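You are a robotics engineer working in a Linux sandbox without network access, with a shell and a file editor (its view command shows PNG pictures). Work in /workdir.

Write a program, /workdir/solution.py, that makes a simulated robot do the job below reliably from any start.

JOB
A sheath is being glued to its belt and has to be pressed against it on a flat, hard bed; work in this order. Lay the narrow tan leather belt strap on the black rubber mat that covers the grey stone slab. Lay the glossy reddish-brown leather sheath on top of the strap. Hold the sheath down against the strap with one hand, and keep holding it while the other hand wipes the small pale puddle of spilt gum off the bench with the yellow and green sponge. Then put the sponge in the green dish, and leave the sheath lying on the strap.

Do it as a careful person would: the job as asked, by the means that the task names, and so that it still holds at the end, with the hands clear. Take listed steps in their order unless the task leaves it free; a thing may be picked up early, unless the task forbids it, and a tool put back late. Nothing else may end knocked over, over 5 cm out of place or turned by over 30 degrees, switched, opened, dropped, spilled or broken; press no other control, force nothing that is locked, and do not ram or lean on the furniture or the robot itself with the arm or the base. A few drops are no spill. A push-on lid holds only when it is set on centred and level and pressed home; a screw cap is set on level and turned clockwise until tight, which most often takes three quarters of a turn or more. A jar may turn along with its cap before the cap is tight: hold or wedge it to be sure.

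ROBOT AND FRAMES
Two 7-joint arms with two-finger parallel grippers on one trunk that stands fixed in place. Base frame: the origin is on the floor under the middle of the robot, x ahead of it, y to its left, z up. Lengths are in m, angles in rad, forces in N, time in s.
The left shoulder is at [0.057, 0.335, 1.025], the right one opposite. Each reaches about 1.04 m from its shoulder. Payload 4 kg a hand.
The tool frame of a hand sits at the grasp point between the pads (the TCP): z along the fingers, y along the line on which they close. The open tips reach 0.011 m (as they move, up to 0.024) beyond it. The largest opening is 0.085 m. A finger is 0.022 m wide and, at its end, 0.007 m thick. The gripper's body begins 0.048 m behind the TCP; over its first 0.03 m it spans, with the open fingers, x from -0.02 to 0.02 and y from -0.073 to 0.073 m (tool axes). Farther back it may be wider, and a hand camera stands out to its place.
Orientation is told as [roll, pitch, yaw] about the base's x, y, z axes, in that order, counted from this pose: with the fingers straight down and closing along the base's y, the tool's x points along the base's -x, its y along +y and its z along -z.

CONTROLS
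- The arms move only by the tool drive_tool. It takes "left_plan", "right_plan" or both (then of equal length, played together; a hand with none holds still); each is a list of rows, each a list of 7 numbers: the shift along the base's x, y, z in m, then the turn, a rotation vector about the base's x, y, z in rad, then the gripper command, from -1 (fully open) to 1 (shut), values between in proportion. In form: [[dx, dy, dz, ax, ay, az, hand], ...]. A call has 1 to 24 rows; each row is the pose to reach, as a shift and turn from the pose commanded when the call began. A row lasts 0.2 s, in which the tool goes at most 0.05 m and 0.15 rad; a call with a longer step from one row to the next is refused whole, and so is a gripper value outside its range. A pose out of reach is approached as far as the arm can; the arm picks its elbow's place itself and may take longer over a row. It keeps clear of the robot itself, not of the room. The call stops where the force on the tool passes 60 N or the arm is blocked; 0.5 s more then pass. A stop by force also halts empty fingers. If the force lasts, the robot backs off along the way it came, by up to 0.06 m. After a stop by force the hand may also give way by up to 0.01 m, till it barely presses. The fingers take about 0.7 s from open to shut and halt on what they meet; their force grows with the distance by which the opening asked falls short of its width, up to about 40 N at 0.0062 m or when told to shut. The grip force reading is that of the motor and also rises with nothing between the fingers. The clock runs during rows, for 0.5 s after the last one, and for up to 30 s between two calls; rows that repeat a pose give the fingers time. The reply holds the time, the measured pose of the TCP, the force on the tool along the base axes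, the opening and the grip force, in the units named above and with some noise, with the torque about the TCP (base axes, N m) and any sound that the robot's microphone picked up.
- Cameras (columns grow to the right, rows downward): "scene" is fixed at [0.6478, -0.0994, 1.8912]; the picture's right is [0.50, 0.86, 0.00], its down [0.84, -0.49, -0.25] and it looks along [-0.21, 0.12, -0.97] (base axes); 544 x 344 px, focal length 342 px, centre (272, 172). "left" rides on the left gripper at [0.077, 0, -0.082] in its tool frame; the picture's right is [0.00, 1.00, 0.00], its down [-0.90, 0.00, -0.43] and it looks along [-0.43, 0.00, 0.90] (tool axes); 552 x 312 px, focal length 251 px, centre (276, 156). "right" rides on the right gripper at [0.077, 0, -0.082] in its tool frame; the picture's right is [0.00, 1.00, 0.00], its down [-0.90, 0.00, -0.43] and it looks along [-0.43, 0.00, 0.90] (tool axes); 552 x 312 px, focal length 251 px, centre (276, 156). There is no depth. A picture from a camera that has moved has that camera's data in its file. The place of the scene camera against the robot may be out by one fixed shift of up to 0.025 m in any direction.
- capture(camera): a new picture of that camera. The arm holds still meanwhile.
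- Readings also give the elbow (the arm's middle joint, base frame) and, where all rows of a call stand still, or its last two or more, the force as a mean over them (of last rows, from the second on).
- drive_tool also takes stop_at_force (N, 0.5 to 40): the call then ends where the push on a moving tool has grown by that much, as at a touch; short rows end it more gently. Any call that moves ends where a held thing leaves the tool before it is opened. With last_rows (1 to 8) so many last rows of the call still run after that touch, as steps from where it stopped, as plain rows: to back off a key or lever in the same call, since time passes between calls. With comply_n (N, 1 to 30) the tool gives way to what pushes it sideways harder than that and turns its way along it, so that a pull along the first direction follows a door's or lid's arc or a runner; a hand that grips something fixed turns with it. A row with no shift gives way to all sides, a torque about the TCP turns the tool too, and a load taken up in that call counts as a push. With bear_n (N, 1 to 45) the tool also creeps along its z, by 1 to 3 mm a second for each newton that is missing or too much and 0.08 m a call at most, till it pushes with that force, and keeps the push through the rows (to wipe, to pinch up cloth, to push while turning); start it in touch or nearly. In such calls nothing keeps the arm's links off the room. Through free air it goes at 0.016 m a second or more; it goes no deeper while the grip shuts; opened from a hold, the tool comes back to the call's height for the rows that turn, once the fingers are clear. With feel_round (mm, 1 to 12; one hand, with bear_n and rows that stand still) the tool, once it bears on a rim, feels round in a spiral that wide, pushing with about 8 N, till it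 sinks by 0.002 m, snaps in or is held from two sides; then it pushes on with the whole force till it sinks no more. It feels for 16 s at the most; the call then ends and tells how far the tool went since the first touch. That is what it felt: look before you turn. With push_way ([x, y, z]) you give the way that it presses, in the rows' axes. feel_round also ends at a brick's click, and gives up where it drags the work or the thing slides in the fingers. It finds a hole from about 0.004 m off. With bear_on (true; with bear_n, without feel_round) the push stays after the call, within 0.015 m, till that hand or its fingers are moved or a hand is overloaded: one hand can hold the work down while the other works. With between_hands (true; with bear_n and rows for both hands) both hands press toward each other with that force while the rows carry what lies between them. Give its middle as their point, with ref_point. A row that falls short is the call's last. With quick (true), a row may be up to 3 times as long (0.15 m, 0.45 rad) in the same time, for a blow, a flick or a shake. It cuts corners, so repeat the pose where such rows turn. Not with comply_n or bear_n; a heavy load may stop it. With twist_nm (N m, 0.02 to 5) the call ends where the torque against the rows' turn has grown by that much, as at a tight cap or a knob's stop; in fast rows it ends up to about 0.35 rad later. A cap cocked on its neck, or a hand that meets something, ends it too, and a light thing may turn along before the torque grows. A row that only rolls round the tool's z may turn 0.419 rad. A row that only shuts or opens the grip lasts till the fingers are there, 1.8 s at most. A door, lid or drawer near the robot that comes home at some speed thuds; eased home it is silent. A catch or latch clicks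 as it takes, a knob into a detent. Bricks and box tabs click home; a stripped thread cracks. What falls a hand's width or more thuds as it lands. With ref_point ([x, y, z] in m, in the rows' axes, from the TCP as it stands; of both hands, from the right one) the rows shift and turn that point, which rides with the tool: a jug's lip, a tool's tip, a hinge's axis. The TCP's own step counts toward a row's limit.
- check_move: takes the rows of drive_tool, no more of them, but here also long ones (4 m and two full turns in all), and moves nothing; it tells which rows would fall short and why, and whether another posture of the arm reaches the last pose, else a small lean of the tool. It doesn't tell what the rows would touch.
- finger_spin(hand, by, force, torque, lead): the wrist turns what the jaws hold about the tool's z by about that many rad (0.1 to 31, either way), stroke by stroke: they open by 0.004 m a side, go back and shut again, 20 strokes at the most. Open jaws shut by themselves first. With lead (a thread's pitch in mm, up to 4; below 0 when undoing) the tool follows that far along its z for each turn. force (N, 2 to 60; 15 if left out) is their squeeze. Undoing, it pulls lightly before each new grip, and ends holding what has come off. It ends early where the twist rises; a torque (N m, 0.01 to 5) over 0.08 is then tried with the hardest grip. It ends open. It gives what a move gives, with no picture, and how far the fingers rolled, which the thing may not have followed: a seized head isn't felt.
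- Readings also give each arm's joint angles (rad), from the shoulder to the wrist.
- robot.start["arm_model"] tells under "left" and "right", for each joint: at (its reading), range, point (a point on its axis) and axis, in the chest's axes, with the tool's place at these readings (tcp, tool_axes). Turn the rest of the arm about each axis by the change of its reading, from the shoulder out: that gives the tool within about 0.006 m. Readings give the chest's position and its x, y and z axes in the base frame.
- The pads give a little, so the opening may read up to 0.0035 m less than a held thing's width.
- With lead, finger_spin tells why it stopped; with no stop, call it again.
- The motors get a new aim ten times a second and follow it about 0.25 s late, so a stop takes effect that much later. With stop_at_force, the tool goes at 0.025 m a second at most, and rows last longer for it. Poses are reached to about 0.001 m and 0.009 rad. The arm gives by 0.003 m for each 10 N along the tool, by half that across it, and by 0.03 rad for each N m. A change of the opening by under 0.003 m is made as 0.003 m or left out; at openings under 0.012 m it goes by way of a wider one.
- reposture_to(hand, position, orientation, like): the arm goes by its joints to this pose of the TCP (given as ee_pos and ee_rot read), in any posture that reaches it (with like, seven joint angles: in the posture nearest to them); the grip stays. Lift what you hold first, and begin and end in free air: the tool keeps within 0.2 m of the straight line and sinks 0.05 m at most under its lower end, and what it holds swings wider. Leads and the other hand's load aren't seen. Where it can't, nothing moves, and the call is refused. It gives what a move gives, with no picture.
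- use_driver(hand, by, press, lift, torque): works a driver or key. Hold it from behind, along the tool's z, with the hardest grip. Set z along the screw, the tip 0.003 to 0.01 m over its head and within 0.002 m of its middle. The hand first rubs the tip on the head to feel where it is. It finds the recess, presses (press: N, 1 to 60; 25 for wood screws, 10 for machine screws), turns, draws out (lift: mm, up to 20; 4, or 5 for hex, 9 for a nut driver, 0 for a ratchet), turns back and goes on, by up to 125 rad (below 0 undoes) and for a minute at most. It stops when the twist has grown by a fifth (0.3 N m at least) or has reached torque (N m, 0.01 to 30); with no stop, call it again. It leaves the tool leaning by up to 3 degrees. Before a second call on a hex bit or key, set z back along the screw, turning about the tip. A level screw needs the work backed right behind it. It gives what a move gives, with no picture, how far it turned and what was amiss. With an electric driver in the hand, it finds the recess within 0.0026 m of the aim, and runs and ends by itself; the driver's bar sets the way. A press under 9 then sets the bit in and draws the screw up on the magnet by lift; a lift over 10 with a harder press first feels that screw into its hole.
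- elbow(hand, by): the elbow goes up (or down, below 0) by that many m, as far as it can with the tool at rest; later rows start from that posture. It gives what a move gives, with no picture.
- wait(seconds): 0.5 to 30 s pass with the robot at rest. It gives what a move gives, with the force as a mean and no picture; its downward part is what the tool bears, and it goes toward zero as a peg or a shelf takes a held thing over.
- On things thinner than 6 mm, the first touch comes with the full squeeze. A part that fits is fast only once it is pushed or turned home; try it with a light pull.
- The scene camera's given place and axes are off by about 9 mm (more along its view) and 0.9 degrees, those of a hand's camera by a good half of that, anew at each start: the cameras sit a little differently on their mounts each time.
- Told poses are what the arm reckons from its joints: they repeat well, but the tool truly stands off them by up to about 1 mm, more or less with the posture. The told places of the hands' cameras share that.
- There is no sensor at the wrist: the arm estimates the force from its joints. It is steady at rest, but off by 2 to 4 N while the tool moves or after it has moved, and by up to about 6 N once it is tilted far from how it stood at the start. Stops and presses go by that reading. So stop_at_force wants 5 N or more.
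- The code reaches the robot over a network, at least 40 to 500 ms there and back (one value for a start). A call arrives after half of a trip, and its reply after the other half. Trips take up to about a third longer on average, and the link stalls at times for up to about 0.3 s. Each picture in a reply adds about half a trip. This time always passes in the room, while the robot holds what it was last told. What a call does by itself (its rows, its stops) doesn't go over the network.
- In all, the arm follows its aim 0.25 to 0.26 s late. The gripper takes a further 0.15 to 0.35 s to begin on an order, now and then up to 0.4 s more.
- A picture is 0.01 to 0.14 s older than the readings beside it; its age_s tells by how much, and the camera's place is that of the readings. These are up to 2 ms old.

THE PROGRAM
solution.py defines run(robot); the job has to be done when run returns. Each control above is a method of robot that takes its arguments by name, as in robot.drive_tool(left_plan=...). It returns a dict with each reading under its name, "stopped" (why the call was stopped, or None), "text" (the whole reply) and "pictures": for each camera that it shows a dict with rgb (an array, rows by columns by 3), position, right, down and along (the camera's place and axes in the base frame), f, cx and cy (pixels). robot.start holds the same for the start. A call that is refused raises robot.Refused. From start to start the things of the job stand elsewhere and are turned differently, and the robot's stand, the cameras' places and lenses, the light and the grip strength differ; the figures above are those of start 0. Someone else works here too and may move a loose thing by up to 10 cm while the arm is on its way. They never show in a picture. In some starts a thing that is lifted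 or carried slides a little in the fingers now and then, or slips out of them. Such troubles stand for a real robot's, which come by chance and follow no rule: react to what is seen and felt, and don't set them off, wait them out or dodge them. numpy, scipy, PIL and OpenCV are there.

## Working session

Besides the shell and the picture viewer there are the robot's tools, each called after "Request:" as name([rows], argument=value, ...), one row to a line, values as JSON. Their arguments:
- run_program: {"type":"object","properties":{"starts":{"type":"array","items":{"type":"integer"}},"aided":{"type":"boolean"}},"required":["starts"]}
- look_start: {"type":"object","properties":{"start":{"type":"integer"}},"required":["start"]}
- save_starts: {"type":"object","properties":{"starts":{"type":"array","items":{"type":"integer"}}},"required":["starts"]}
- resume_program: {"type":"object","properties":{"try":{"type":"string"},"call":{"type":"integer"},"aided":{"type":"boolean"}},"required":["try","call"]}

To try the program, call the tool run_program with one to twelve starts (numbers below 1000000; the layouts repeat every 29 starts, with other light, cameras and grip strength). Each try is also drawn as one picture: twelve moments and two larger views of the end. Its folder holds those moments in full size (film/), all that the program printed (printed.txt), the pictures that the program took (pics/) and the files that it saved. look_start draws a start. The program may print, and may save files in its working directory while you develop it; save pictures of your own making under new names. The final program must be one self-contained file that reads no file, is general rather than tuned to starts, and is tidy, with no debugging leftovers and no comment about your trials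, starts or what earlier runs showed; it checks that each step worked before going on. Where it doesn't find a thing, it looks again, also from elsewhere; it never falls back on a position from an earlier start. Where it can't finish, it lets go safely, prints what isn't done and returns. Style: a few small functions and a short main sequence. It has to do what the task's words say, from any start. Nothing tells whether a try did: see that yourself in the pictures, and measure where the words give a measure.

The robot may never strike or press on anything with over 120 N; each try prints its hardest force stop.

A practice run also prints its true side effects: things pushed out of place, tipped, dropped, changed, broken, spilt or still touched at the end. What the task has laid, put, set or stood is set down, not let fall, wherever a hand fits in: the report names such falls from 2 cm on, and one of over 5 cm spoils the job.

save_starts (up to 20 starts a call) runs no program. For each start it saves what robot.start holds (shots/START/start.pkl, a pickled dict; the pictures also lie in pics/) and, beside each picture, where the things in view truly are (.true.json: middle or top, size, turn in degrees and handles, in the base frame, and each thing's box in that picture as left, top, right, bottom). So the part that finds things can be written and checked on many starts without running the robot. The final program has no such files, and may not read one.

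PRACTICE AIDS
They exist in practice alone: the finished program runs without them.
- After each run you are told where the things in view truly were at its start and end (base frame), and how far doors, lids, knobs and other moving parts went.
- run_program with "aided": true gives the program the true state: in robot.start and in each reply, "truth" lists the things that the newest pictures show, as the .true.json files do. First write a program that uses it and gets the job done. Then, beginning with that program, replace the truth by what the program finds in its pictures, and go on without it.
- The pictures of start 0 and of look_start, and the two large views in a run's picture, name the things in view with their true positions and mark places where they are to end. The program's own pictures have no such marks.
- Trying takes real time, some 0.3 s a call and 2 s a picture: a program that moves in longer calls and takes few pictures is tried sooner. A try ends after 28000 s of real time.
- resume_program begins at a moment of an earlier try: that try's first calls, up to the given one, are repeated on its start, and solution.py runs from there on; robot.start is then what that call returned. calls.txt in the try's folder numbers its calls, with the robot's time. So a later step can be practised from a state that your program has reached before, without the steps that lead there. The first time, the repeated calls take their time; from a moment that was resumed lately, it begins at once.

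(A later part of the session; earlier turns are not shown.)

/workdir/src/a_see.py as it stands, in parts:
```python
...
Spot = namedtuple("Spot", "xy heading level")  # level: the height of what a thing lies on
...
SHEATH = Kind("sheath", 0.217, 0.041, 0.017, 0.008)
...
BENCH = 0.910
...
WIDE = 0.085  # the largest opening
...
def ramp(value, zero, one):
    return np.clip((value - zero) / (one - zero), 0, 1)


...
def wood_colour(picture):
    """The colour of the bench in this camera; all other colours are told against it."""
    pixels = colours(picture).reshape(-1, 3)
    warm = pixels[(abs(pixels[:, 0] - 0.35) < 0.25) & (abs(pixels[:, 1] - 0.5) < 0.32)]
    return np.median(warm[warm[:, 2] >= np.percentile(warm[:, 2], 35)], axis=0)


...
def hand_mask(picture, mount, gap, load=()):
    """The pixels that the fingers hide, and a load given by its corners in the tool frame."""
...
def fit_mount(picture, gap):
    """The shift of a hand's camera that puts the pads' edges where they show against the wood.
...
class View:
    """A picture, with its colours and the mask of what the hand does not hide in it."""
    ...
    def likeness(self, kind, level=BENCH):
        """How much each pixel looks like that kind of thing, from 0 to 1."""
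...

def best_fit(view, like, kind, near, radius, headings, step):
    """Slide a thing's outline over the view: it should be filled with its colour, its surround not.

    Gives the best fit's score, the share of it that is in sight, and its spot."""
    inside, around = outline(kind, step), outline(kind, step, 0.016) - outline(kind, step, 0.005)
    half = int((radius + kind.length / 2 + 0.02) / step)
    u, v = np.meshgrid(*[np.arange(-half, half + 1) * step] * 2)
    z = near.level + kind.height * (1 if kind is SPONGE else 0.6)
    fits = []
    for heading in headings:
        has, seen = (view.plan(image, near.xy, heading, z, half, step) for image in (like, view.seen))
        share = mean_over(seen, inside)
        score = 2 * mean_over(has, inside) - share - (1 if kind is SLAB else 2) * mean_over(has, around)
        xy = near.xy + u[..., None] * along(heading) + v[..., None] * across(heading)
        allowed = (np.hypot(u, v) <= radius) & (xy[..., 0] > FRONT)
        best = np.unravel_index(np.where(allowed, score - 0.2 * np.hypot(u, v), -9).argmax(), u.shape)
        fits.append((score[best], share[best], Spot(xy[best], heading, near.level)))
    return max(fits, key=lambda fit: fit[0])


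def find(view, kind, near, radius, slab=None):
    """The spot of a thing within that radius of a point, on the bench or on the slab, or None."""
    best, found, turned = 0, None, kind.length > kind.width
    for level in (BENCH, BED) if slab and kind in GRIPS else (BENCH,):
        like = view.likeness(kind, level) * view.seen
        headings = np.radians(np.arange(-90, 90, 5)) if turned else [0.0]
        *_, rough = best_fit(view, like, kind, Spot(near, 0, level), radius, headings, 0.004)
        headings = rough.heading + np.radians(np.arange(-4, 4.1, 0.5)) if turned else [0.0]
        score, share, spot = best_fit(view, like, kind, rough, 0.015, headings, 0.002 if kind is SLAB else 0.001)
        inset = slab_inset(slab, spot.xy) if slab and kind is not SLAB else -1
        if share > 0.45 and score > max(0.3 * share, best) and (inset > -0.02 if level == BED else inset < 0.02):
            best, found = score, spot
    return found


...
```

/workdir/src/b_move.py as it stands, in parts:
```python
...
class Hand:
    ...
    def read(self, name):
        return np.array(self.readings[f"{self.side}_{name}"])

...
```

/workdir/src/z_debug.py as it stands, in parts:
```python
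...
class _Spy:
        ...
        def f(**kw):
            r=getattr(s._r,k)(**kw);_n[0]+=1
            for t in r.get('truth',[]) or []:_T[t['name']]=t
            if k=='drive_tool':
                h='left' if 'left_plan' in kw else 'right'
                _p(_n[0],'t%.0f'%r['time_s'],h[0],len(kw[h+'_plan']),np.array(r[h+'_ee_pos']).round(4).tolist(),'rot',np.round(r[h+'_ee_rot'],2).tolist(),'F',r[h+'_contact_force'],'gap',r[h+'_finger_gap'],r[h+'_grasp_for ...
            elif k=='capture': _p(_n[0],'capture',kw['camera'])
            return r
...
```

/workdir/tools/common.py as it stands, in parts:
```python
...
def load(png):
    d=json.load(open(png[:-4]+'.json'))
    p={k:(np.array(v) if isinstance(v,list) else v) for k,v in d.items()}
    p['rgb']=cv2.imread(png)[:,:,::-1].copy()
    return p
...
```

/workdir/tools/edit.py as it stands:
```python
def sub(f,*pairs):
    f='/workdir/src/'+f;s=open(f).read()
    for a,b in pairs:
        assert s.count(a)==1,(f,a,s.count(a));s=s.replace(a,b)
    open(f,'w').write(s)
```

```bash
cd /workdir && cat src/b_move.py src/z_debug.py
```

```text
# ---------------------------------------------------------------- moving

class Unfinished(Exception):
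    """A step can't be done."""


class Retry(Exception):
    """A step has gone wrong in a way that a new try may mend."""


def axes(pose):
    """The tool's axes in the base frame, as columns."""
    return Rotation.from_euler("ZYX", [pose[3], -pose[4], pose[5]]).as_matrix() * [1, -1, -1]


def at_height(pose, z):
    return np.r_[pose[:2], z, pose[3:]]


class Hand:
    """One arm with its gripper and camera."""

    def __init__(self, robot, side, readings):
        self.robot, self.side, self.readings = robot, side, readings
        self.sign = 1 if side == "left" else -1
        self.shoulder = np.array([0.06, 0.334 * self.sign, 1.025])
        self.gap = WIDE
        self.load = None  # the kind of thing held
        self.hang = 0.0  # how far its underside is below the TCP
        self.wood = wood_colour(robot.start["pictures"][side])
        self.contrast, self.mount = fit_mount(robot.start["pictures"][side], WIDE)

    def read(self, name):
        return np.array(self.readings[f"{self.side}_{name}"])

    def pose(self):
        turn = Rotation.from_euler("xyz", self.read("ee_rot")) * Rotation.from_euler("z", np.pi)
        heading, pitch, roll = turn.as_euler("ZYX")
        lowest = -np.pi - 0.5 * self.sign  # the wrist's range is centred on the arm's direction
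        return np.r_[self.read("ee_pos"), lowest + (heading - lowest) % (2 * np.pi), -pitch, roll]

    def facing(self, spot):
        """The spot's heading or its reverse: the one that points away from the shoulder."""
        away = np.arctan2(*(spot.xy - self.shoulder[:2])[::-1])
        return away + (spot.heading - away + np.pi / 2) % np.pi - np.pi / 2

    def stretch(self, pose):
        """From the shoulder to the wrist at that pose."""
        return pose[:3] - 0.31 * axes(pose)[:, 2] - self.shoulder

    def reaches(self, pose):
        return np.linalg.norm(self.stretch(pose)) < ARM_SPAN

    def within_reach(self, pose):
        """The pose, drawn toward the shoulder as far as needed."""
        while not self.reaches(pose):
            pose = pose - np.r_[0.01 * self.stretch(pose)[:2], 0, 0, 0, 0]
        return pose

    def drive(self, path, **options):
        """Play a list of poses. Tells whether a touch that was asked for has ended it."""
        for first in range(0, len(path), 22):
            now = path[first - 1] if first else self.pose()
            rows = [[*(pose[:3] - now[:3]), *Rotation.from_matrix(axes(pose) @ axes(now).T).as_rotvec(),
                     1 - 2 * self.gap / WIDE] for pose in path[first:first + 22]]
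            self.readings.update(self.robot.drive_tool(**{f"{self.side}_plan": np.array(rows).tolist()}, **options))
            stopped = self.readings["stopped"]
            if self.load and not self.grips(self.load):
                name, self.load = self.load.name, None
                raise Retry(f"the {name} has slipped from the fingers")
            if stopped and "stop_at_force" in options and "as was asked" in stopped:
                return True
            if stopped:
                raise Retry(stopped)
        if np.linalg.norm(self.pose()[:3] - path[-1][:3]) > 0.025:
            raise Retry(f"the {self.side} hand has fallen short")
        return False

    def go(self, *poses, step=0.04, **options):
        """Move through the poses along straight lines, by at most step in a row."""
        path = [self.pose()]
        for pose in poses:
            change = pose - path[-1]
            rows = max(np.linalg.norm(change[:3]) / step, np.linalg.norm(change[3:], 1) / 0.13)
            path += list(np.linspace(path[-1], pose, int(rows) + 2)[1:])
        return self.drive(path[1:], **options)

    def set_gap(self, gap):
        self.gap = gap
        self.drive([self.pose()] * 2)

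    def grips(self, kind):
        return self.read("grasp_force") > 3 and abs(self.read("finger_gap") - GRIPS[kind].held) < 0.009

    def rise(self, z):
        pose = self.pose()
        if pose[2] < z - 0.005:
            self.go(self.within_reach(at_height(pose, z)), step=0.02)

    def lower(self, pose, past):
        """Sink gently to the pose and that far past it, or to a touch. Gives the height above the pose."""
        for _ in range(2):
            touched = self.go(at_height(pose, pose[2] - past), step=0.004, stop_at_force=7)
            if not touched or self.pose()[2] < pose[2] + 0.004:
                break
        return self.pose()[2] - pose[2]

    def park(self):
        self.rise(1.06)
        self.go(np.array([0.37, 0.48 if self.side == "left" else -0.25, 1.16, 0, 0, 0]))

    def look(self):
        picture = self.robot.capture(camera=self.side)["pictures"][self.side]
        gap, load = self.read("finger_gap"), []
        if self.load:
            length, width, height = np.array(self.load[1:4]) + [0.03, 0.015, 0.006]
            corners = box((-length / 2, length / 2), (0, width / 2), (-self.hang, height - self.hang))
            load = [corners @ axes([0, 0, 0, 0, self.pose()[4], 0])]
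        elif gap > 0.04:
            self.contrast, self.mount = max(fit_mount(picture, gap), (self.contrast, self.mount), key=lambda fit: fit[0])
        self.view = View(picture, self.wood, self.mount, hand_mask(picture, self.mount, gap, load))
        return self.view


# ---- development only
import json as _json
np.set_printoptions(precision=3,suppress=True,linewidth=200)
_N={'strap':'leather strap','sheath':'russet sheath','sponge':'sponge','dish':'green dish','slab':'granite slab'}
_T={};_log=open('log.txt','w');_n=[0]
def _p(*a): print(*a,file=_log,flush=True)
class _Spy:
    def __init__(s,r): s._r=r;s.start=r.start;s.Refused=r.Refused
    def __getattr__(s,k):
        def f(**kw):
            r=getattr(s._r,k)(**kw);_n[0]+=1
            for t in r.get('truth',[]) or []:_T[t['name']]=t
            if k=='drive_tool':
                h='left' if 'left_plan' in kw else 'right'
                _p(_n[0],'t%.0f'%r['time_s'],h[0],len(kw[h+'_plan']),np.array(r[h+'_ee_pos']).round(4).tolist(),'rot',np.round(r[h+'_ee_rot'],2).tolist(),'F',r[h+'_contact_force'],'gap',r[h+'_finger_gap'],r[h+'_grasp_force'],('hold%.0f'%r['right_contact_force'][2] if 'right_still pressing with' in r else ''),(r['stopped'] or '').replace('the force on the tool changed by as much as was asked; the commanded pose now lies on the row\'s line, as far along as the tool got','touch')[:150])
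            elif k=='capture': _p(_n[0],'capture',kw['camera'])
            return r
        return f
_find=find;_fit=best_fit;_fits=[]
def best_fit(*a):
    r=_fit(*a);_fits.append(r);return r
def find(view,kind,near,radius,slab=None):
    _fits.clear();f=_find(view,kind,near,radius,slab);o=''
    t=_T.get(_N.get(kind.name))
    if t and f:
        if 'yaw' in t:h=np.radians(t['yaw'])
        else:
            q=np.array(t['corners']);e=max(q[1]-q[0],q[2]-q[1],key=lambda v:np.hypot(*v[:2]));h=np.arctan2(e[1],e[0])
        if kind is DISH:h=0
        d=(f.xy-t['centre'][:2])*1000;o='ERR %.1f %.1f %.1f'%(d@along(f.heading),d@across(f.heading),(np.degrees(f.heading-h)+90)%180-90)
    if t:o+=' true %s tilt %s'%(t['centre'],t.get('tilt'))
    _p('   FIND',kind.name,'scene' if view.picture['rgb'].shape[0]==344 else 'hand',None if f is None else '%s %.0f %.3f'%(f.xy,np.degrees(f.heading),f.level),' '.join('q%.2f/%.2f'%(a/max(b,.01),b) for a,b,_ in _fits[1::2]),o)
    return f
_run=run
def run(robot): _run(_Spy(robot))
```

```bash
cd /workdir && cat src/c_job.py; cat tools/lg.sh; cat build.sh
```

```text
# ---------------------------------------------------------------- handling things

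def guesses(hand, spots, kind):
    """Places to look for a thing: where it last was, where the scene camera shows it, then all along the bench."""
    if kind in spots:
        yield spots[kind]
        if not hand.load:
            hand.park()
    picture = hand.robot.capture(camera="scene")["pictures"]["scene"]
    spot = find(View(picture, wood_colour(picture)), kind, np.array([0.55, 0.05]), 0.55, spots.get(SLAB))
    if spot:
        yield spot
    for y, x in product((0.1, 0.35, -0.05) if hand.side == "left" else (0.0, -0.25, 0.22), (0.52, 0.68)):
        yield Spot(np.array([x, y]), 0.0, BENCH)


def look_down(hand, spot, height=0.19):
    """Take a picture from straight above a spot, or from as near as the arm reaches."""
    heading, lean = hand.facing(spot), hand.pose()[4] if hand.load else 0.42
    hand.rise(CARRY)
    hand.gap = hand.gap if hand.load else WIDE
    x, y = spot.xy - 0.05 * along(heading)
    y = max(y, hand.readings["right_ee_pos"][1] + 0.22) if hand.side == "left" else y
    hand.go(hand.within_reach(np.array([x, y, spot.level + height, heading, lean, 0])))
    return hand.look()


def locate(hand, spots, kind):
    """Find a thing with the hand's camera and note its spot."""
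    for guess in guesses(hand, spots, kind):
        for _ in range(2):
            spot = find(look_down(hand, guess, 0.28 if kind is SLAB else 0.19), kind, guess.xy, 0.25, spots.get(SLAB))
            if spot is None:
                break
            if same_place(spot, guess, 0.07, 0.07, 0.4):
                spots[kind] = spot
                return spot
            guess = spot
    raise Unfinished(f"the {kind.name} is not to be found")


def close_in(hand, spots, kind, pose_for):
    """Go to the pose for a thing's spot and look at it again, till it lies where it was expected."""
    for _ in range(4):
        expected = spots[kind]
        hand.go(pose_for(expected), step=0.03)
        spot = find(hand.look(), kind, expected.xy, 0.13, spots[SLAB])
        spots[kind] = spot or locate(hand, spots, kind)
        if spot and same_place(spot, expected, 0.02, 0.012, 0.15):
            return spot
    raise Retry(f"the {kind.name} does not stay in one place")


def travel_height(kind, level):
    """The TCP's height at which the hand moves in over a thing, or with it."""
    return level + 0.08 if kind is SPONGE else max(CARRY, level + 0.07)


def grip_pose(hand, kind, spot):
    """The most upright pose over a thing's middle that the hand reaches, or None."""
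    grip = GRIPS[kind]
    leans, rolls = np.arange(0, grip.lean + 0.01, 0.025), np.arange(-grip.roll, grip.roll + 0.01, 0.025)
    for lean, roll in sorted(product(leans, rolls), key=lambda tilt: tilt[0] ** 2 + 12 * tilt[1] ** 2):
        pose = np.r_[spot.xy, travel_height(kind, spot.level), hand.facing(spot), lean, roll]
        if hand.reaches(pose):
            return pose


def tips_below(pose, gap):
    """How far the lowest corner of the finger tips is below the TCP."""
    return -(box((-0.011, 0.011), (-gap / 2, gap / 2), [tip_reach(gap)]) @ axes(pose)[2]).min()


def pick(hand, spots, kind):
    """Take a thing by its middle and lift it."""
    def over(spot):
        pose = grip_pose(hand, kind, spot)
        if pose is None:
            raise Retry(f"the {kind.name} is out of the {hand.side} hand's reach")
        hand.gap = grip.open
        return pose

    grip = GRIPS[kind]
    spot = close_in(hand, spots, kind, over)
    above = over(spot)
    hand.go(above)
    seat = at_height(above, spot.level + tips_below(above, grip.held) + grip.clearance)
    if grip.clearance:
        high = hand.lower(seat, 0)
    else:  # a flat thing: feel for what it lies on, and allow for the tips growing as they close
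        growth = tips_below(above, grip.held) - tips_below(above, grip.open)
        high = hand.lower(seat, growth + 0.01) + growth
        hand.go(at_height(hand.pose(), seat[2] + high + 0.0003))
    if high > 0.006:
        raise Retry(f"the fingers have come down on something beside the {kind.name}")
    hand.set_gap(grip.shut)
    if not hand.grips(kind):
        raise Retry(f"the fingers have missed the {kind.name}")
    hand.load, hand.hang = kind, hand.pose()[2] - spot.level
    hand.rise(above[2])


def carry_pose(hand, spot, aside=0.0):
    """The pose that holds the load level over a spot, or that far to the left of it."""
    heading = hand.facing(spot)
    return np.r_[spot.xy + aside * across(heading), travel_height(hand.load, spot.level), heading, hand.pose()[4], 0]


def release(hand):
    """Open the fingers a little and draw them up."""
    hand.load = None
    hand.set_gap(min(WIDE, max(hand.read("finger_gap") + 0.016, hand.gap + 0.03)))
    hand.rise(hand.pose()[2] + 0.06)


def set_down(hand, spots, spot):
    """Carry the load over a spot, lower it till it rests there, and let go."""
    kind, above = hand.load, carry_pose(hand, spot)
    hand.go(above, step=0.03)
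    if hand.lower(at_height(above, spot.level + hand.hang), 0.015) > 0.014:
        raise Retry(f"the {kind.name} has met something on its way down")
    spots[kind] = spot
    release(hand)


def fetch(right, left, spots, kind):
    """Get a thing into the right hand. The left hand first lays it nearer where it lies too far off."""
    if right.load:
        return
    if left.load or grip_pose(right, kind, locate(right, spots, kind)) is None:
        right.park()
        wish = Spot(spots[SLAB].xy + [-0.08, SLAB.width / 2 + 0.18], 0.0, BENCH)
        view = look_down(left, wish, 0.24)
        nearer = clear_spot(view, view.wood * (1 - view.likeness(GUM)), wish, 0.10)
        if not left.load:
            pick(left, spots, kind)
        set_down(left, spots, nearer)
        left.park()
    pick(right, spots, kind)


def persist(step, hands, *arguments):
    """Do a step; after a mishap, clear the hands and begin it anew."""
    for _ in range(7):
        try:
            return step(*arguments)
        except Retry as mishap:
            print(f"trying again: {mishap}")
            for hand in hands:
                if hand.load:
                    hand.rise(travel_height(hand.load, BED if hand.side == "right" else BENCH))
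                elif hand.pose()[2] < 1.08:
                    release(hand)
            if len(hands) == 2 and not hands[0].load:
                hands[0].park()
    raise Unfinished("too many tries have failed")


# ---------------------------------------------------------------- the job

def lay_strap(right, left, spots):
    """Lay the strap on a bare part of the mat, near its middle."""
    if "bed" not in spots:
        slab = locate(right, spots, SLAB)
        bare = right.view.likeness(SLAB) * ramp(right.view.red, -0.4, -0.3)
        spots["bed"] = clear_spot(right.view, bare, Spot(slab.xy - [0.02, 0.02], slab.heading, BED), 0.16)
    fetch(right, left, spots, STRAP)
    set_down(right, spots, spots["bed"])
    strap = locate(right, spots, STRAP)
    if not same_place(strap, spots["bed"], 0.035, 0.02, 0.2):
        raise Retry("the strap does not lie where it should")
    spots[STRAP] = in_line(strap, spots["bed"])


def sheath_on_strap(right, spots):
    return same_place(locate(right, spots, SHEATH), spots[STRAP], 0.03, 0.007, 0.07)


def lay_sheath(right, left, spots):
    """Lay the sheath along the strap, middle on middle."""
    fetch(right, left, spots, SHEATH)
    laid = spots[STRAP]
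    strap = spots[STRAP] = in_line(close_in(right, spots, STRAP, lambda spot: carry_pose(right, spot, 0.055)), laid)
    set_down(right, spots, strap._replace(level=strap.level + STRAP.height))
    if not sheath_on_strap(right, spots):
        raise Retry("the sheath does not lie on the strap")


def hold_sheath(right, spots):
    """Press on the sheath's middle with the shut fingers, and keep the push on."""
    sheath = in_line(spots[SHEATH], spots[STRAP])
    top = np.r_[sheath.xy, BED + STRAP.height + SHEATH.height + tip_reach(0), right.facing(sheath), 0, 0]
    right.gap = 0.0
    right.go(at_height(top, top[2] + 0.04))
    right.set_gap(0.0)
    if abs(right.lower(top, 0.01)) > 0.007:
        raise Retry("the fingers have missed the sheath's top")
    right.drive([right.pose()] * 8, bear_n=HOLD_FORCE, bear_on=True)


def keep_holding(right):
    """Make sure that the hand still presses."""
    for _ in range(3):
        right.readings.update(right.robot.wait(seconds=0.5))
        if right.read("contact_force")[2] > 0.6 * HOLD_FORCE:
            return
        right.drive([right.pose()] * 8, bear_n=HOLD_FORCE, bear_on=True)
    raise Unfinished("the sheath can't be held down")


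def gum_left(left, gum):
    """Look from the side at the puddle's place. Gives the middle of what is left of it, or None."""
    left.rise(travel_height(SPONGE, BENCH))
    left.go(carry_pose(left, gum, 0.12), step=0.03)
    view, half, step = left.look(), 45, 0.001
    pale = view.plan(view.likeness(GUM) * view.seen, gum.xy, 0.0, BENCH, half, step) > 0.5
    rows, columns = np.nonzero(cv2.morphologyEx(np.uint8(pale), cv2.MORPH_OPEN, np.ones((3, 3))))
    if len(rows) > 25:
        return gum._replace(xy=gum.xy + (np.array([columns.mean(), rows.mean()]) - half) * step)


def wipe_gum(right, left, spots):
    """Wipe to and fro over the puddle, alongside the slab, till none of it shows."""
    if GUM not in spots:
        locate(left, spots, DISH)
        locate(left, spots, GUM)
    if not left.load:
        locate(left, spots, SPONGE)
        pick(left, spots, SPONGE)
    rest = gum = spots[GUM]._replace(heading=spots[SLAB].heading)
    for _ in range(4):
        keep_holding(right)
        above = carry_pose(left, rest)
        left.go(above, step=0.03)
        left.lower(at_height(above, BENCH + left.hang), 0.012)
        start = left.pose()
        strokes = [(0.035, 0), (-0.025, -0.012), (0.035, -0.012), (-0.025, 0.012), (0.035, 0.012), (0, 0)]
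        left.go(*(start + np.r_[a * along(start[3]) + b * across(start[3]), 0, 0, 0, 0] for a, b in strokes),
                step=0.016, bear_n=WIPE_FORCE, push_way=[0, 0, -1])
        rest = gum_left(left, gum)
        if rest is None:
            return
    raise Unfinished("some gum still shows")


def stow_sponge(left, spots):
    """Set the sponge down in the middle of the dish."""
    if not left.load:
        locate(left, spots, SPONGE)
        pick(left, spots, SPONGE)
    dish = close_in(left, spots, DISH, lambda spot: carry_pose(left, spot, -0.08))
    set_down(left, spots, dish._replace(level=dish.level + 0.004))
    locate(left, spots, DISH)


def leave_sheath(right, spots):
    """Take the hand off the sheath, and see that it stays on the strap."""
    right.rise(right.pose()[2] + 0.06)
    if not sheath_on_strap(right, spots):
        raise Unfinished("the sheath has shifted on the strap")


def clear_hands(hands):
    """Set down whatever is still held, and draw both hands back."""
    for hand in hands:
        try:
            if hand.load:
                hand.lower(at_height(hand.pose(), BENCH + hand.hang), 0.015)
                release(hand)
            hand.park()
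        except (Retry, hand.robot.Refused) as trouble:
            print(f"the {hand.side} hand could not be drawn back: {trouble}")


def run(robot):
    readings, spots = dict(robot.start), {}
    left, right = Hand(robot, "left", readings), Hand(robot, "right", readings)
    steps = [("clear the view", [], left.park),
             ("lay the strap on the mat", [left, right], lay_strap, right, left, spots),
             ("lay the sheath on the strap", [left, right], lay_sheath, right, left, spots),
             ("hold the sheath down", [right], hold_sheath, right, spots),
             ("wipe up the gum", [left], wipe_gum, right, left, spots),
             ("put the sponge in the dish", [left], stow_sponge, left, spots),
             ("leave the sheath on the strap", [right], leave_sheath, right, spots)]
    try:
        while steps:
            _, hands, step, *arguments = steps[0]
            persist(step, hands, *arguments)
            steps.pop(0)
        print("done")
    except (Unfinished, Retry, robot.Refused) as trouble:
        print(f"stopped, as {trouble}; not done: {', '.join(step[0] for step in steps)}")
    clear_hands([left, right])
#!/bin/bash
# short log of a run: finds, stops
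grep -h "FIND\|stopped" $1/log.txt | sed 's/ rot \[[^]]*\]//; s/stopped in //; s/ hand)/)/; s/ tilt None//' | cut -c1-${2:-150}
#!/bin/bash
cd /workdir; cat src/a_see.py src/b_move.py src/c_job.py > solution.py
[ "$1" = final ] || cat src/z_debug.py "${@:2}" >> solution.py
python3 -c "import ast;ast.parse(open('solution.py').read())"; wc -l solution.py
```

```bash
cd /workdir && tools/lg.sh runs/008_start0; ls runs/008_start0/pics
```

```text
   FIND slab scene [ 0.628 -0.216] -0 0.910 q0.73/0.94 ERR 2.9 14.0 -0.5 true [0.625, -0.23, 0.927] tilt 0
   FIND slab hand [ 0.628 -0.23 ] -0 0.910 q0.68/0.95 ERR 3.0 0.0 -0.5 true [0.625, -0.23, 0.927] tilt 0
   FIND strap scene [0.531 0.127] 4 0.910 q0.78/1.00 q0.31/1.00 ERR 4.6 17.3 -0.5 true [0.528, 0.109, 0.912] tilt 0
   FIND strap hand [0.529 0.107] 4 0.910 q0.87/1.00 q0.63/1.00 ERR 0.8 -1.7 -0.5 true [0.528, 0.109, 0.912] tilt 0
   FIND strap hand [0.53  0.108] 4 0.910 q0.87/0.96 q0.18/0.72 ERR 1.8 -0.7 -0.5 true [0.528, 0.109, 0.912] tilt 0
13 t34 r 22 [0.5299, 0.1079, 0.9319] F [-1.4, 0.6, 2.3] gap 0.0439 0.5  row 22 (right): touch
18 t47 r 16 [0.6121, -0.2456, 0.9748] F [-0.4, -0.2, 1.3] gap 0.0248 40.1  row 15 (right): touch
   FIND strap hand [ 0.61  -0.245] -1 0.951 q0.00/-0.00 q0.98/1.00 ERR -0.9 -0.1 -1.0 true [0.611, -0.245, 0.953] tilt 0
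   FIND sheath scene [0.563 0.195] -0 0.910 q0.58/1.00 q0.48/1.00 ERR 2.9 15.0 -0.5 true [0.56, 0.18, 0.919] tilt 0
   FIND sheath hand [0.559 0.179] 0 0.910 q0.51/1.00 q0.12/1.00 ERR -1.0 -1.0 0.0 true [0.56, 0.18, 0.919] tilt 0
   FIND sheath hand [0.499 0.178] 0 0.910 q0.74/0.75 q0.39/0.59 ERR -61.0 -1.5 0.5 true [0.56, 0.18, 0.919] tilt 0
   FIND sheath hand [0.559 0.177] -0 0.910 q0.78/0.74 q0.41/0.56 ERR -1.0 -3.0 -0.5 true [0.56, 0.18, 0.919] tilt 0
   FIND sheath hand [0.498 0.178] 0 0.910 q0.77/0.75 q0.42/0.59 ERR -62.0 -2.0 0.0 true [0.56, 0.18, 0.919] tilt 0
   FIND sheath hand [0.559 0.177] 0 0.910 q0.78/0.74 q0.41/0.56 ERR -1.0 -3.0 0.0 true [0.56, 0.18, 0.919] tilt 0
   FIND sheath hand [0.559 0.178] 0 0.910 q0.53/1.00 q0.14/1.00 ERR -1.0 -2.0 0.0 true [0.56, 0.18, 0.919] tilt 0
   FIND sheath hand [0.499 0.178] 0 0.910 q0.74/0.75 q0.39/0.59 ERR -61.0 -1.5 0.5 true [0.56, 0.18, 0.919] tilt 0
   FIND sheath hand [0.559 0.177] -0 0.910 q0.79/0.74 q0.42/0.56 ERR -1.0 -3.0 -0.5 true [0.56, 0.18, 0.919] tilt 0
   FIND sheath hand [0.499 0.178] 0 0.910 q0.77/0.75 q0.41/0.59 ERR -61.0 -2.0 0.0 true [0.56, 0.18, 0.919] tilt 0
   FIND sheath hand [0.559 0.177] 0 0.910 q0.79/0.74 q0.42/0.56 ERR -1.0 -3.0 0.0 true [0.56, 0.18, 0.919] tilt 0
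   FIND sheath hand [0.559 0.178] -1 0.910 q0.50/1.00 q0.11/1.00 ERR -0.9 -2.0 -1.0 true [0.56, 0.18, 0.919] tilt 0
   FIND sheath hand [0.499 0.178] 0 0.910 q0.76/0.75 q0.41/0.59 ERR -61.0 -2.0 0.0 true [0.56, 0.18, 0.919] tilt 0
   FIND sheath hand [0.559 0.178] 0 0.910 q0.80/0.74 q0.42/0.56 ERR -1.0 -2.0 0.5 true [0.56, 0.18, 0.919] tilt 0
   FIND sheath hand [0.499 0.178] 0 0.910 q0.75/0.76 q0.40/0.59 ERR -61.0 -2.0 0.0 true [0.56, 0.18, 0.919] tilt 0
   FIND sheath hand [0.559 0.178] 0 0.910 q0.80/0.74 q0.43/0.56 ERR -1.0 -2.0 0.5 true [0.56, 0.18, 0.919] tilt 0
   FIND sheath hand [0.56  0.179] 0 0.910 q0.52/1.00 q0.13/1.00 ERR 0.0 -1.0 0.0 true [0.56, 0.18, 0.919] tilt 0
   FIND sheath hand [0.498 0.178] 0 0.910 q0.78/0.74 q0.42/0.58 ERR -62.0 -2.0 0.0 true [0.56, 0.18, 0.919] tilt 0
   FIND sheath hand [0.559 0.177] -0 0.910 q0.80/0.73 q0.42/0.56 ERR -1.0 -3.0 -0.5 true [0.56, 0.18, 0.919] tilt 0
   FIND sheath hand [0.498 0.178] 0 0.910 q0.77/0.75 q0.41/0.59 ERR -62.0 -2.0 0.0 true [0.56, 0.18, 0.919] tilt 0
   FIND sheath hand [0.558 0.178] 0 0.910 q0.81/0.74 q0.44/0.56 ERR -2.0 -2.0 0.5 true [0.56, 0.18, 0.919] tilt 0
   FIND sheath hand [0.559 0.178] -0 0.910 q0.52/1.00 q0.12/1.00 ERR -1.0 -2.0 -0.5 true [0.56, 0.18, 0.919] tilt 0
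   FIND sheath hand [0.499 0.178] 0 0.910 q0.73/0.75 q0.38/0.58 ERR -61.0 -1.5 0.5 true [0.56, 0.18, 0.919] tilt 0
   FIND sheath hand [0.558 0.178] 0 0.910 q0.79/0.74 q0.42/0.55 ERR -2.0 -2.0 0.5 true [0.56, 0.18, 0.919] tilt 0
   FIND sheath hand [0.499 0.178] 0 0.910 q0.76/0.76 q0.40/0.59 ERR -61.0 -1.5 0.5 true [0.56, 0.18, 0.919] tilt 0
   FIND sheath hand [0.558 0.178] 0 0.910 q0.80/0.74 q0.43/0.55 ERR -2.0 -2.0 0.5 true [0.56, 0.18, 0.919] tilt 0
   FIND sheath hand [0.56  0.178] -0 0.910 q0.51/1.00 q0.12/1.00 ERR 0.0 -2.1 -0.5 true [0.56, 0.18, 0.919] tilt 0
   FIND sheath hand [0.499 0.178] 0 0.910 q0.75/0.75 q0.40/0.58 ERR -61.0 -1.5 0.5 true [0.56, 0.18, 0.919] tilt 0
   FIND sheath hand [0.559 0.178] 0 0.910 q0.78/0.74 q0.41/0.56 ERR -1.0 -2.0 0.5 true [0.56, 0.18, 0.919] tilt 0
   FIND sheath hand [0.499 0.179] -0 0.910 q0.73/0.75 q0.39/0.59 ERR -61.0 -1.6 -0.5 true [0.56, 0.18, 0.919] tilt 0
   FIND sheath hand [0.559 0.177] 0 0.910 q0.81/0.74 q0.43/0.56 ERR -1.0 -3.0 0.0 true [0.56, 0.18, 0.919] tilt 0
   FIND sheath hand [0.559 0.178] -0 0.910 q0.54/1.00 q0.15/1.00 ERR -1.0 -2.0 -0.5 true [0.56, 0.18, 0.919] tilt 0
   FIND sheath hand [0.499 0.178] 0 0.910 q0.72/0.75 q0.37/0.58 ERR -61.0 -1.5 0.5 true [0.56, 0.18, 0.919] tilt 0
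   FIND sheath hand [0.559 0.177] -0 0.910 q0.81/0.73 q0.44/0.56 ERR -1.0 -3.0 -0.5 true [0.56, 0.18, 0.919] tilt 0
   FIND sheath hand [0.498 0.178] 0 0.910 q0.76/0.74 q0.40/0.58 ERR -62.0 -2.0 0.0 true [0.56, 0.18, 0.919] tilt 0
   FIND sheath hand [0.559 0.177] -0 0.910 q0.79/0.73 q0.42/0.55 ERR -1.0 -3.0 -0.5 true [0.56, 0.18, 0.919] tilt 0
000_left.json
000_left.png
000_right.json
000_right.png
000_scene.json
000_scene.png
004_scene.json
004_scene.png
008_right.json
008_right.png
009_scene.json
009_scene.png
012_right.json
012_right.png
014_right.json
014_right.png
030_right.json
030_right.png
031_scene.json
031_scene.png
034_right.json
034_right.png
036_right.json
036_right.png
039_right.json
039_right.png
041_right.json
041_right.png
044_right.json
044_right.png
050_right.json
050_right.png
053_right.json
053_right.png
055_right.json
055_right.png
058_right.json
058_right.png
060_right.json
060_right.png
066_right.json
066_right.png
069_right.json
069_right.png
071_right.json
071_right.png
074_right.json
074_right.png
076_right.json
076_right.png
082_right.json
082_right.png
085_right.json
085_right.png
087_right.json
087_right.png
089_right.json
089_right.png
092_right.json
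092_right.png
098_right.json
098_right.png
100_right.json
100_right.png
102_right.json
102_right.png
105_right.json
105_right.png
107_right.json
107_right.png
113_right.json
113_right.png
115_right.json
115_right.png
117_right.json
117_right.png
120_right.json
120_right.png
122_right.json
122_right.png
128_right.json
128_right.png
130_right.json
130_right.png
132_right.json
132_right.png
135_right.json
135_right.png
137_right.json
137_right.png
```

```bash
cd /workdir && cat tools/sheet.py tools/common.py; python3 tools/sheet.py view/a.png 2 1.4 runs/008_start0/pics/034_right.png runs/008_start0/pics/036_right.png runs/008_start0/pics/039_right.png runs/008_start0/pics/014_right.png
```

```text
import sys,cv2,numpy as np
def sheet(files,out,cols=3,scale=1.0,labels=None):
    ims=[]
    for i,f in enumerate(files):
        im=cv2.imread(f) if isinstance(f,str) else f.copy()
        if scale!=1: im=cv2.resize(im,None,fx=scale,fy=scale,interpolation=cv2.INTER_CUBIC)
        cv2.putText(im,str(labels[i] if labels else (f[-28:] if isinstance(f,str) else i)),(4,14),cv2.FONT_HERSHEY_SIMPLEX,0.5,(0,255,255),1)
        ims.append(im)
    h=max(i.shape[0] for i in ims);w=max(i.shape[1] for i in ims)
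    rows=(len(ims)+cols-1)//cols
    S=np.zeros((rows*h,cols*w,3),np.uint8)
    for k,i in enumerate(ims):
        S[(k//cols)*h:(k//cols)*h+i.shape[0],(k%cols)*w:(k%cols)*w+i.shape[1]]=i
    cv2.imwrite(out,S)
if __name__=='__main__':
    sheet(sys.argv[4:],sys.argv[1],int(sys.argv[2]),float(sys.argv[3]))
import json,pickle,numpy as np,cv2,sys,glob,os
sys.path.insert(0,'/workdir/tools');sys.path.insert(0,'/workdir')
from sheet import sheet
def load(png):
    d=json.load(open(png[:-4]+'.json'))
    p={k:(np.array(v) if isinstance(v,list) else v) for k,v in d.items()}
    p['rgb']=cv2.imread(png)[:,:,::-1].copy()
    return p
def truth(s):
    T={}
    for c in ('scene','left','right'):
        for t in json.load(open(f'/workdir/shots/{s}/pics/000_{c}.true.json'))['things']: T[t['name']]=t
    return T
def ortho(p,z,x0,x1,y0,y1,res):
    xs=np.arange(x0,x1,res);ys=np.arange(y0,y1,res)
    X,Y=np.meshgrid(xs,ys,indexing='ij')
    d=np.stack([X,Y,np.full_like(X,z)],-1)-p['position']
    w=d@p['along'];u=p['cx']-.5+p['f']*(d@p['right'])/w;v=p['cy']-.5+p['f']*(d@p['down'])/w
    return cv2.remap(p['rgb'],u.astype('f4'),v.astype('f4'),cv2.INTER_LINEAR)
```

View /workdir/view/a.png

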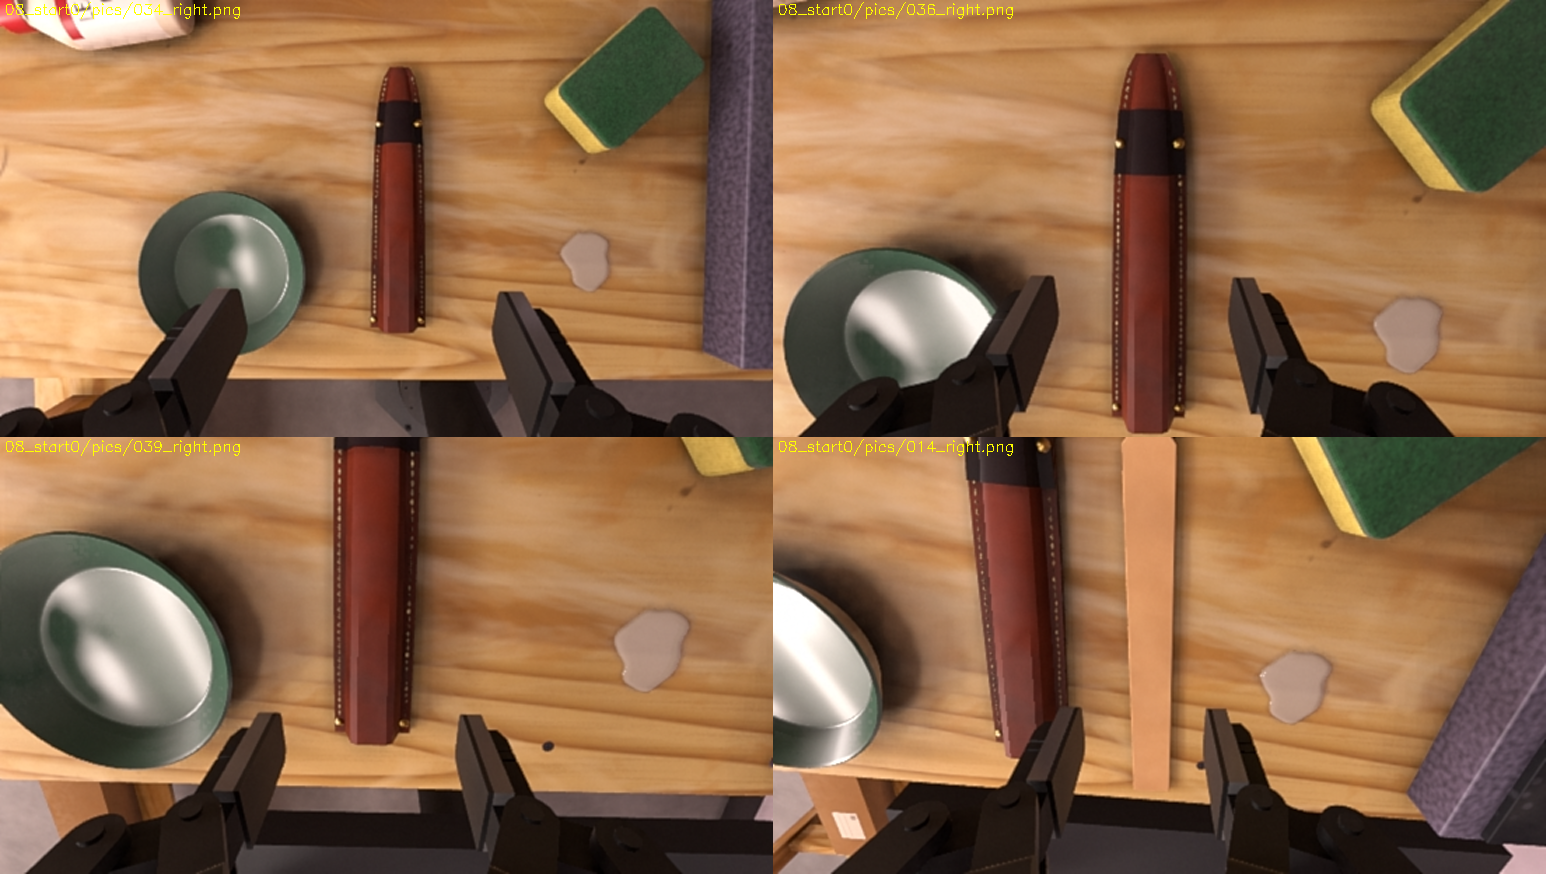

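```bash
cd /workdir && cat tools/edit.py tools/t3.py; python3 - <<'E'
import sys;sys.path.insert(0,'tools')
from edit import sub
sub('a_see.py',
('''def best_fit(view, like, kind, near, radius, headings, step):''','''def best_fit(view, images, kind, near, radius, headings, step):'''),
('''for image in (like, view.seen))''','''for image in images)'''),
('''        like = view.likeness(kind, level) * view.seen
''','''        like = view.likeness(kind, level)
        telling = np.maximum(like, ramp(view.light, -0.9, -0.7)) if kind is SHEATH else 1  # it has a black band
        images = like * view.seen, telling * view.seen
'''),
('best_fit(view, like, kind, Spot','best_fit(view, images, kind, Spot'),
('best_fit(view, like, kind, rough','best_fit(view, images, kind, rough'))
E
cat > tools/t4.py <<'E'
import sys;sys.path.insert(0,'/workdir/tools')
from common import *
exec(open('/workdir/src/a_see.py').read())
np.set_printoptions(precision=3,suppress=True)
_fit=best_fit;fits=[]
def best_fit(*a):
    r=_fit(*a);fits.append(r);return r
def view_of(run,name,gap,load_=()):
    side=name.split('_')[1]
    p0=load(f'{run}/pics/000_{side}.png');p=load(f'{run}/pics/{name}.png')
    if side=='scene': return View(p,wood_colour(p))
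    _,m=fit_mount(p0,WIDE)
    return View(p,wood_colour(p0),m,hand_mask(p,m,gap,load_))
def show(v,kind,near,r,slab):
    fits.clear();f=find(v,kind,np.array(near),r,slab)
    print(kind.name,None if f is None else (f.xy,round(np.degrees(f.heading),1),f.level),' '.join('q%.2f/%.2f'%(a/max(b,.01),b) for a,b,_ in fits[1::2]))
if __name__=='__main__':
    slab=Spot(np.array([0.628,-0.23]),0,BENCH)
    for n,g,near in (('034_right',.085,[.563,.195]),('036_right',.062,[.559,.179]),('036_right',.062,[.5,.179]),('039_right',.062,[.5,.178]),('031_scene',0,[.55,.05])):
        show(view_of('runs/008_start0',n,g),SHEATH,near,0.13 if g else .55,slab)
E
python3 tools/t4.py
```

```text
def sub(f,*pairs):
    f='/workdir/src/'+f;s=open(f).read()
    for a,b in pairs:
        assert s.count(a)==1,(f,a,s.count(a));s=s.replace(a,b)
    open(f,'w').write(s)
from common import *
import time
exec(open('/workdir/src/a_see.py').read())
np.set_printoptions(precision=2,suppress=True,linewidth=200)
N={STRAP:'leather strap',SHEATH:'russet sheath',SPONGE:'sponge',DISH:'green dish',SLAB:'granite slab',GUM:'gum'}
def tr(T,k):
    if k is GUM:
        m=T['pounding mat']['centre'];return np.array([m[0]-0.112,m[1]+0.257]),0
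    t=T[N[k]]
    if 'yaw' in t: return np.array(t['centre'][:2]),np.radians(t['yaw'])
    q=np.array(t['corners']);e=max(q[1]-q[0],q[2]-q[1],key=lambda v:np.hypot(*v[:2]));return np.array(t['centre'][:2]),np.arctan2(e[1],e[0])
if __name__=='__main__':
  t0=time.time()
  for s in range(29):
    T=truth(s);p=load(f'/workdir/shots/{s}/pics/000_scene.png');v=View(p,wood_colour(p));o='%2d'%s
    for k in N:
        f=find(v,k,Spot(np.array([0.55,0.05]),0,BENCH),0.5);sc,sh,sp=find.last;xy,h=tr(T,k)
        o+=' | %s%.2f %4d %4d %3d'%(' ' if f else '!',sc/max(sh,.01),*(sp.xy-xy)*1000,0 if k in(DISH,GUM) else (np.degrees(sp.heading-h)+90)%180-90)
    print(o)
  print(time.time()-t0)
sheath (array([0.56 , 0.179]), np.float64(-0.5), 0.91) q0.79/0.86 q0.29/0.89
sheath (array([0.558, 0.179]), np.float64(-0.5), 0.91) q0.81/0.83 q0.48/0.58
sheath (array([0.558, 0.179]), np.float64(-0.5), 0.91) q0.81/0.83 q0.48/0.58
sheath (array([0.559, 0.179]), np.float64(0.5), 0.91) q0.88/0.72 q0.52/0.54
sheath (array([0.563, 0.195]), np.float64(0.0), 0.91) q0.81/0.87 q0.69/0.88
```

```bash
cd /workdir && ./build.sh dev
```

```text
700 solution.py
```

Request:
run_program(starts=[0], aided=true)

```text
start 0: the program ran to its end; ended at 206 s after 98 calls; force stops 0; side effects: none; picture: runs/009_start0/film.png
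truly, at the start (base frame, m): leather strap middle [0.528, 0.109, 0.912], turned 5.0 degrees; pounding mat middle [0.622, -0.235, 0.948], turned -179.0 degrees; russet sheath middle [0.56, 0.18, 0.919], turned 180.0 degrees; sponge middle [0.651, 0.005, 0.926]; green dish middle [0.499, 0.32, 0.922], turned 81.0 degrees; pack of chalk middle [0.665, -0.139, 0.963], turned 175.0 degrees; granite slab middle [0.625, -0.23, 0.927], turned 180.0 degrees; pack of tracing film middle [0.685, -0.132, 0.955], turned -178.0 degrees; glue bottle middle [0.711, 0.434, 0.929], turned -171.0 degrees; bag of blue beads middle [0.78, 0.259, 0.93]
truly, at the end (base frame, m): pounding mat middle [0.622, -0.235, 0.948], turned -179.0 degrees; russet sheath middle [0.609, -0.245, 0.964], turned 180.0 degrees; sponge middle [0.51, 0.138, 0.926]; green dish middle [0.499, 0.32, 0.922], turned 81.0 degrees; granite slab middle [0.625, -0.23, 0.927], turned 180.0 degrees; press ram middle [0.59, -0.535, 1.123], slid to 0.0 (shut 0.0, open 0.023); yellow note middle [0.246, 0.73, 0.92], its own corners [[0.295, 0.76, 0.91], [0.195, 0.757, 0.91], [0.197, 0.699, 0.91], [0.297, 0.702, 0.91]], 87% lying open; pack of chalk middle [0.665, -0.139, 0.963], turned 175.0 degrees; pack of tracing film middle [0.685, -0.132, 0.955], turned -178.0 degrees; glue bottle middle [0.711, 0.434, 0.929], turned -171.0 degrees; yellow note middle [0.676, 0.651, 0.911], its own corners [[0.698, 0.706, 0.91], [0.617, 0.663, 0.911], [0.653, 0.596, 0.91], [0.734, 0.639, 0.91]], 100% lying open
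truly, parts that move: press ram slides from 0 (shut) to 23 (open) mm: 0 at the start, 0 to 0 on the way, 0 at the end; press lever turns from 0 (shut) to 26 (open) degrees: -0 at the start, -0 to -0 on the way, -0 at the end
stopped, as some gum still shows; not done: wipe up the gum, put the sponge in the dish, leave the sheath on the strap
```

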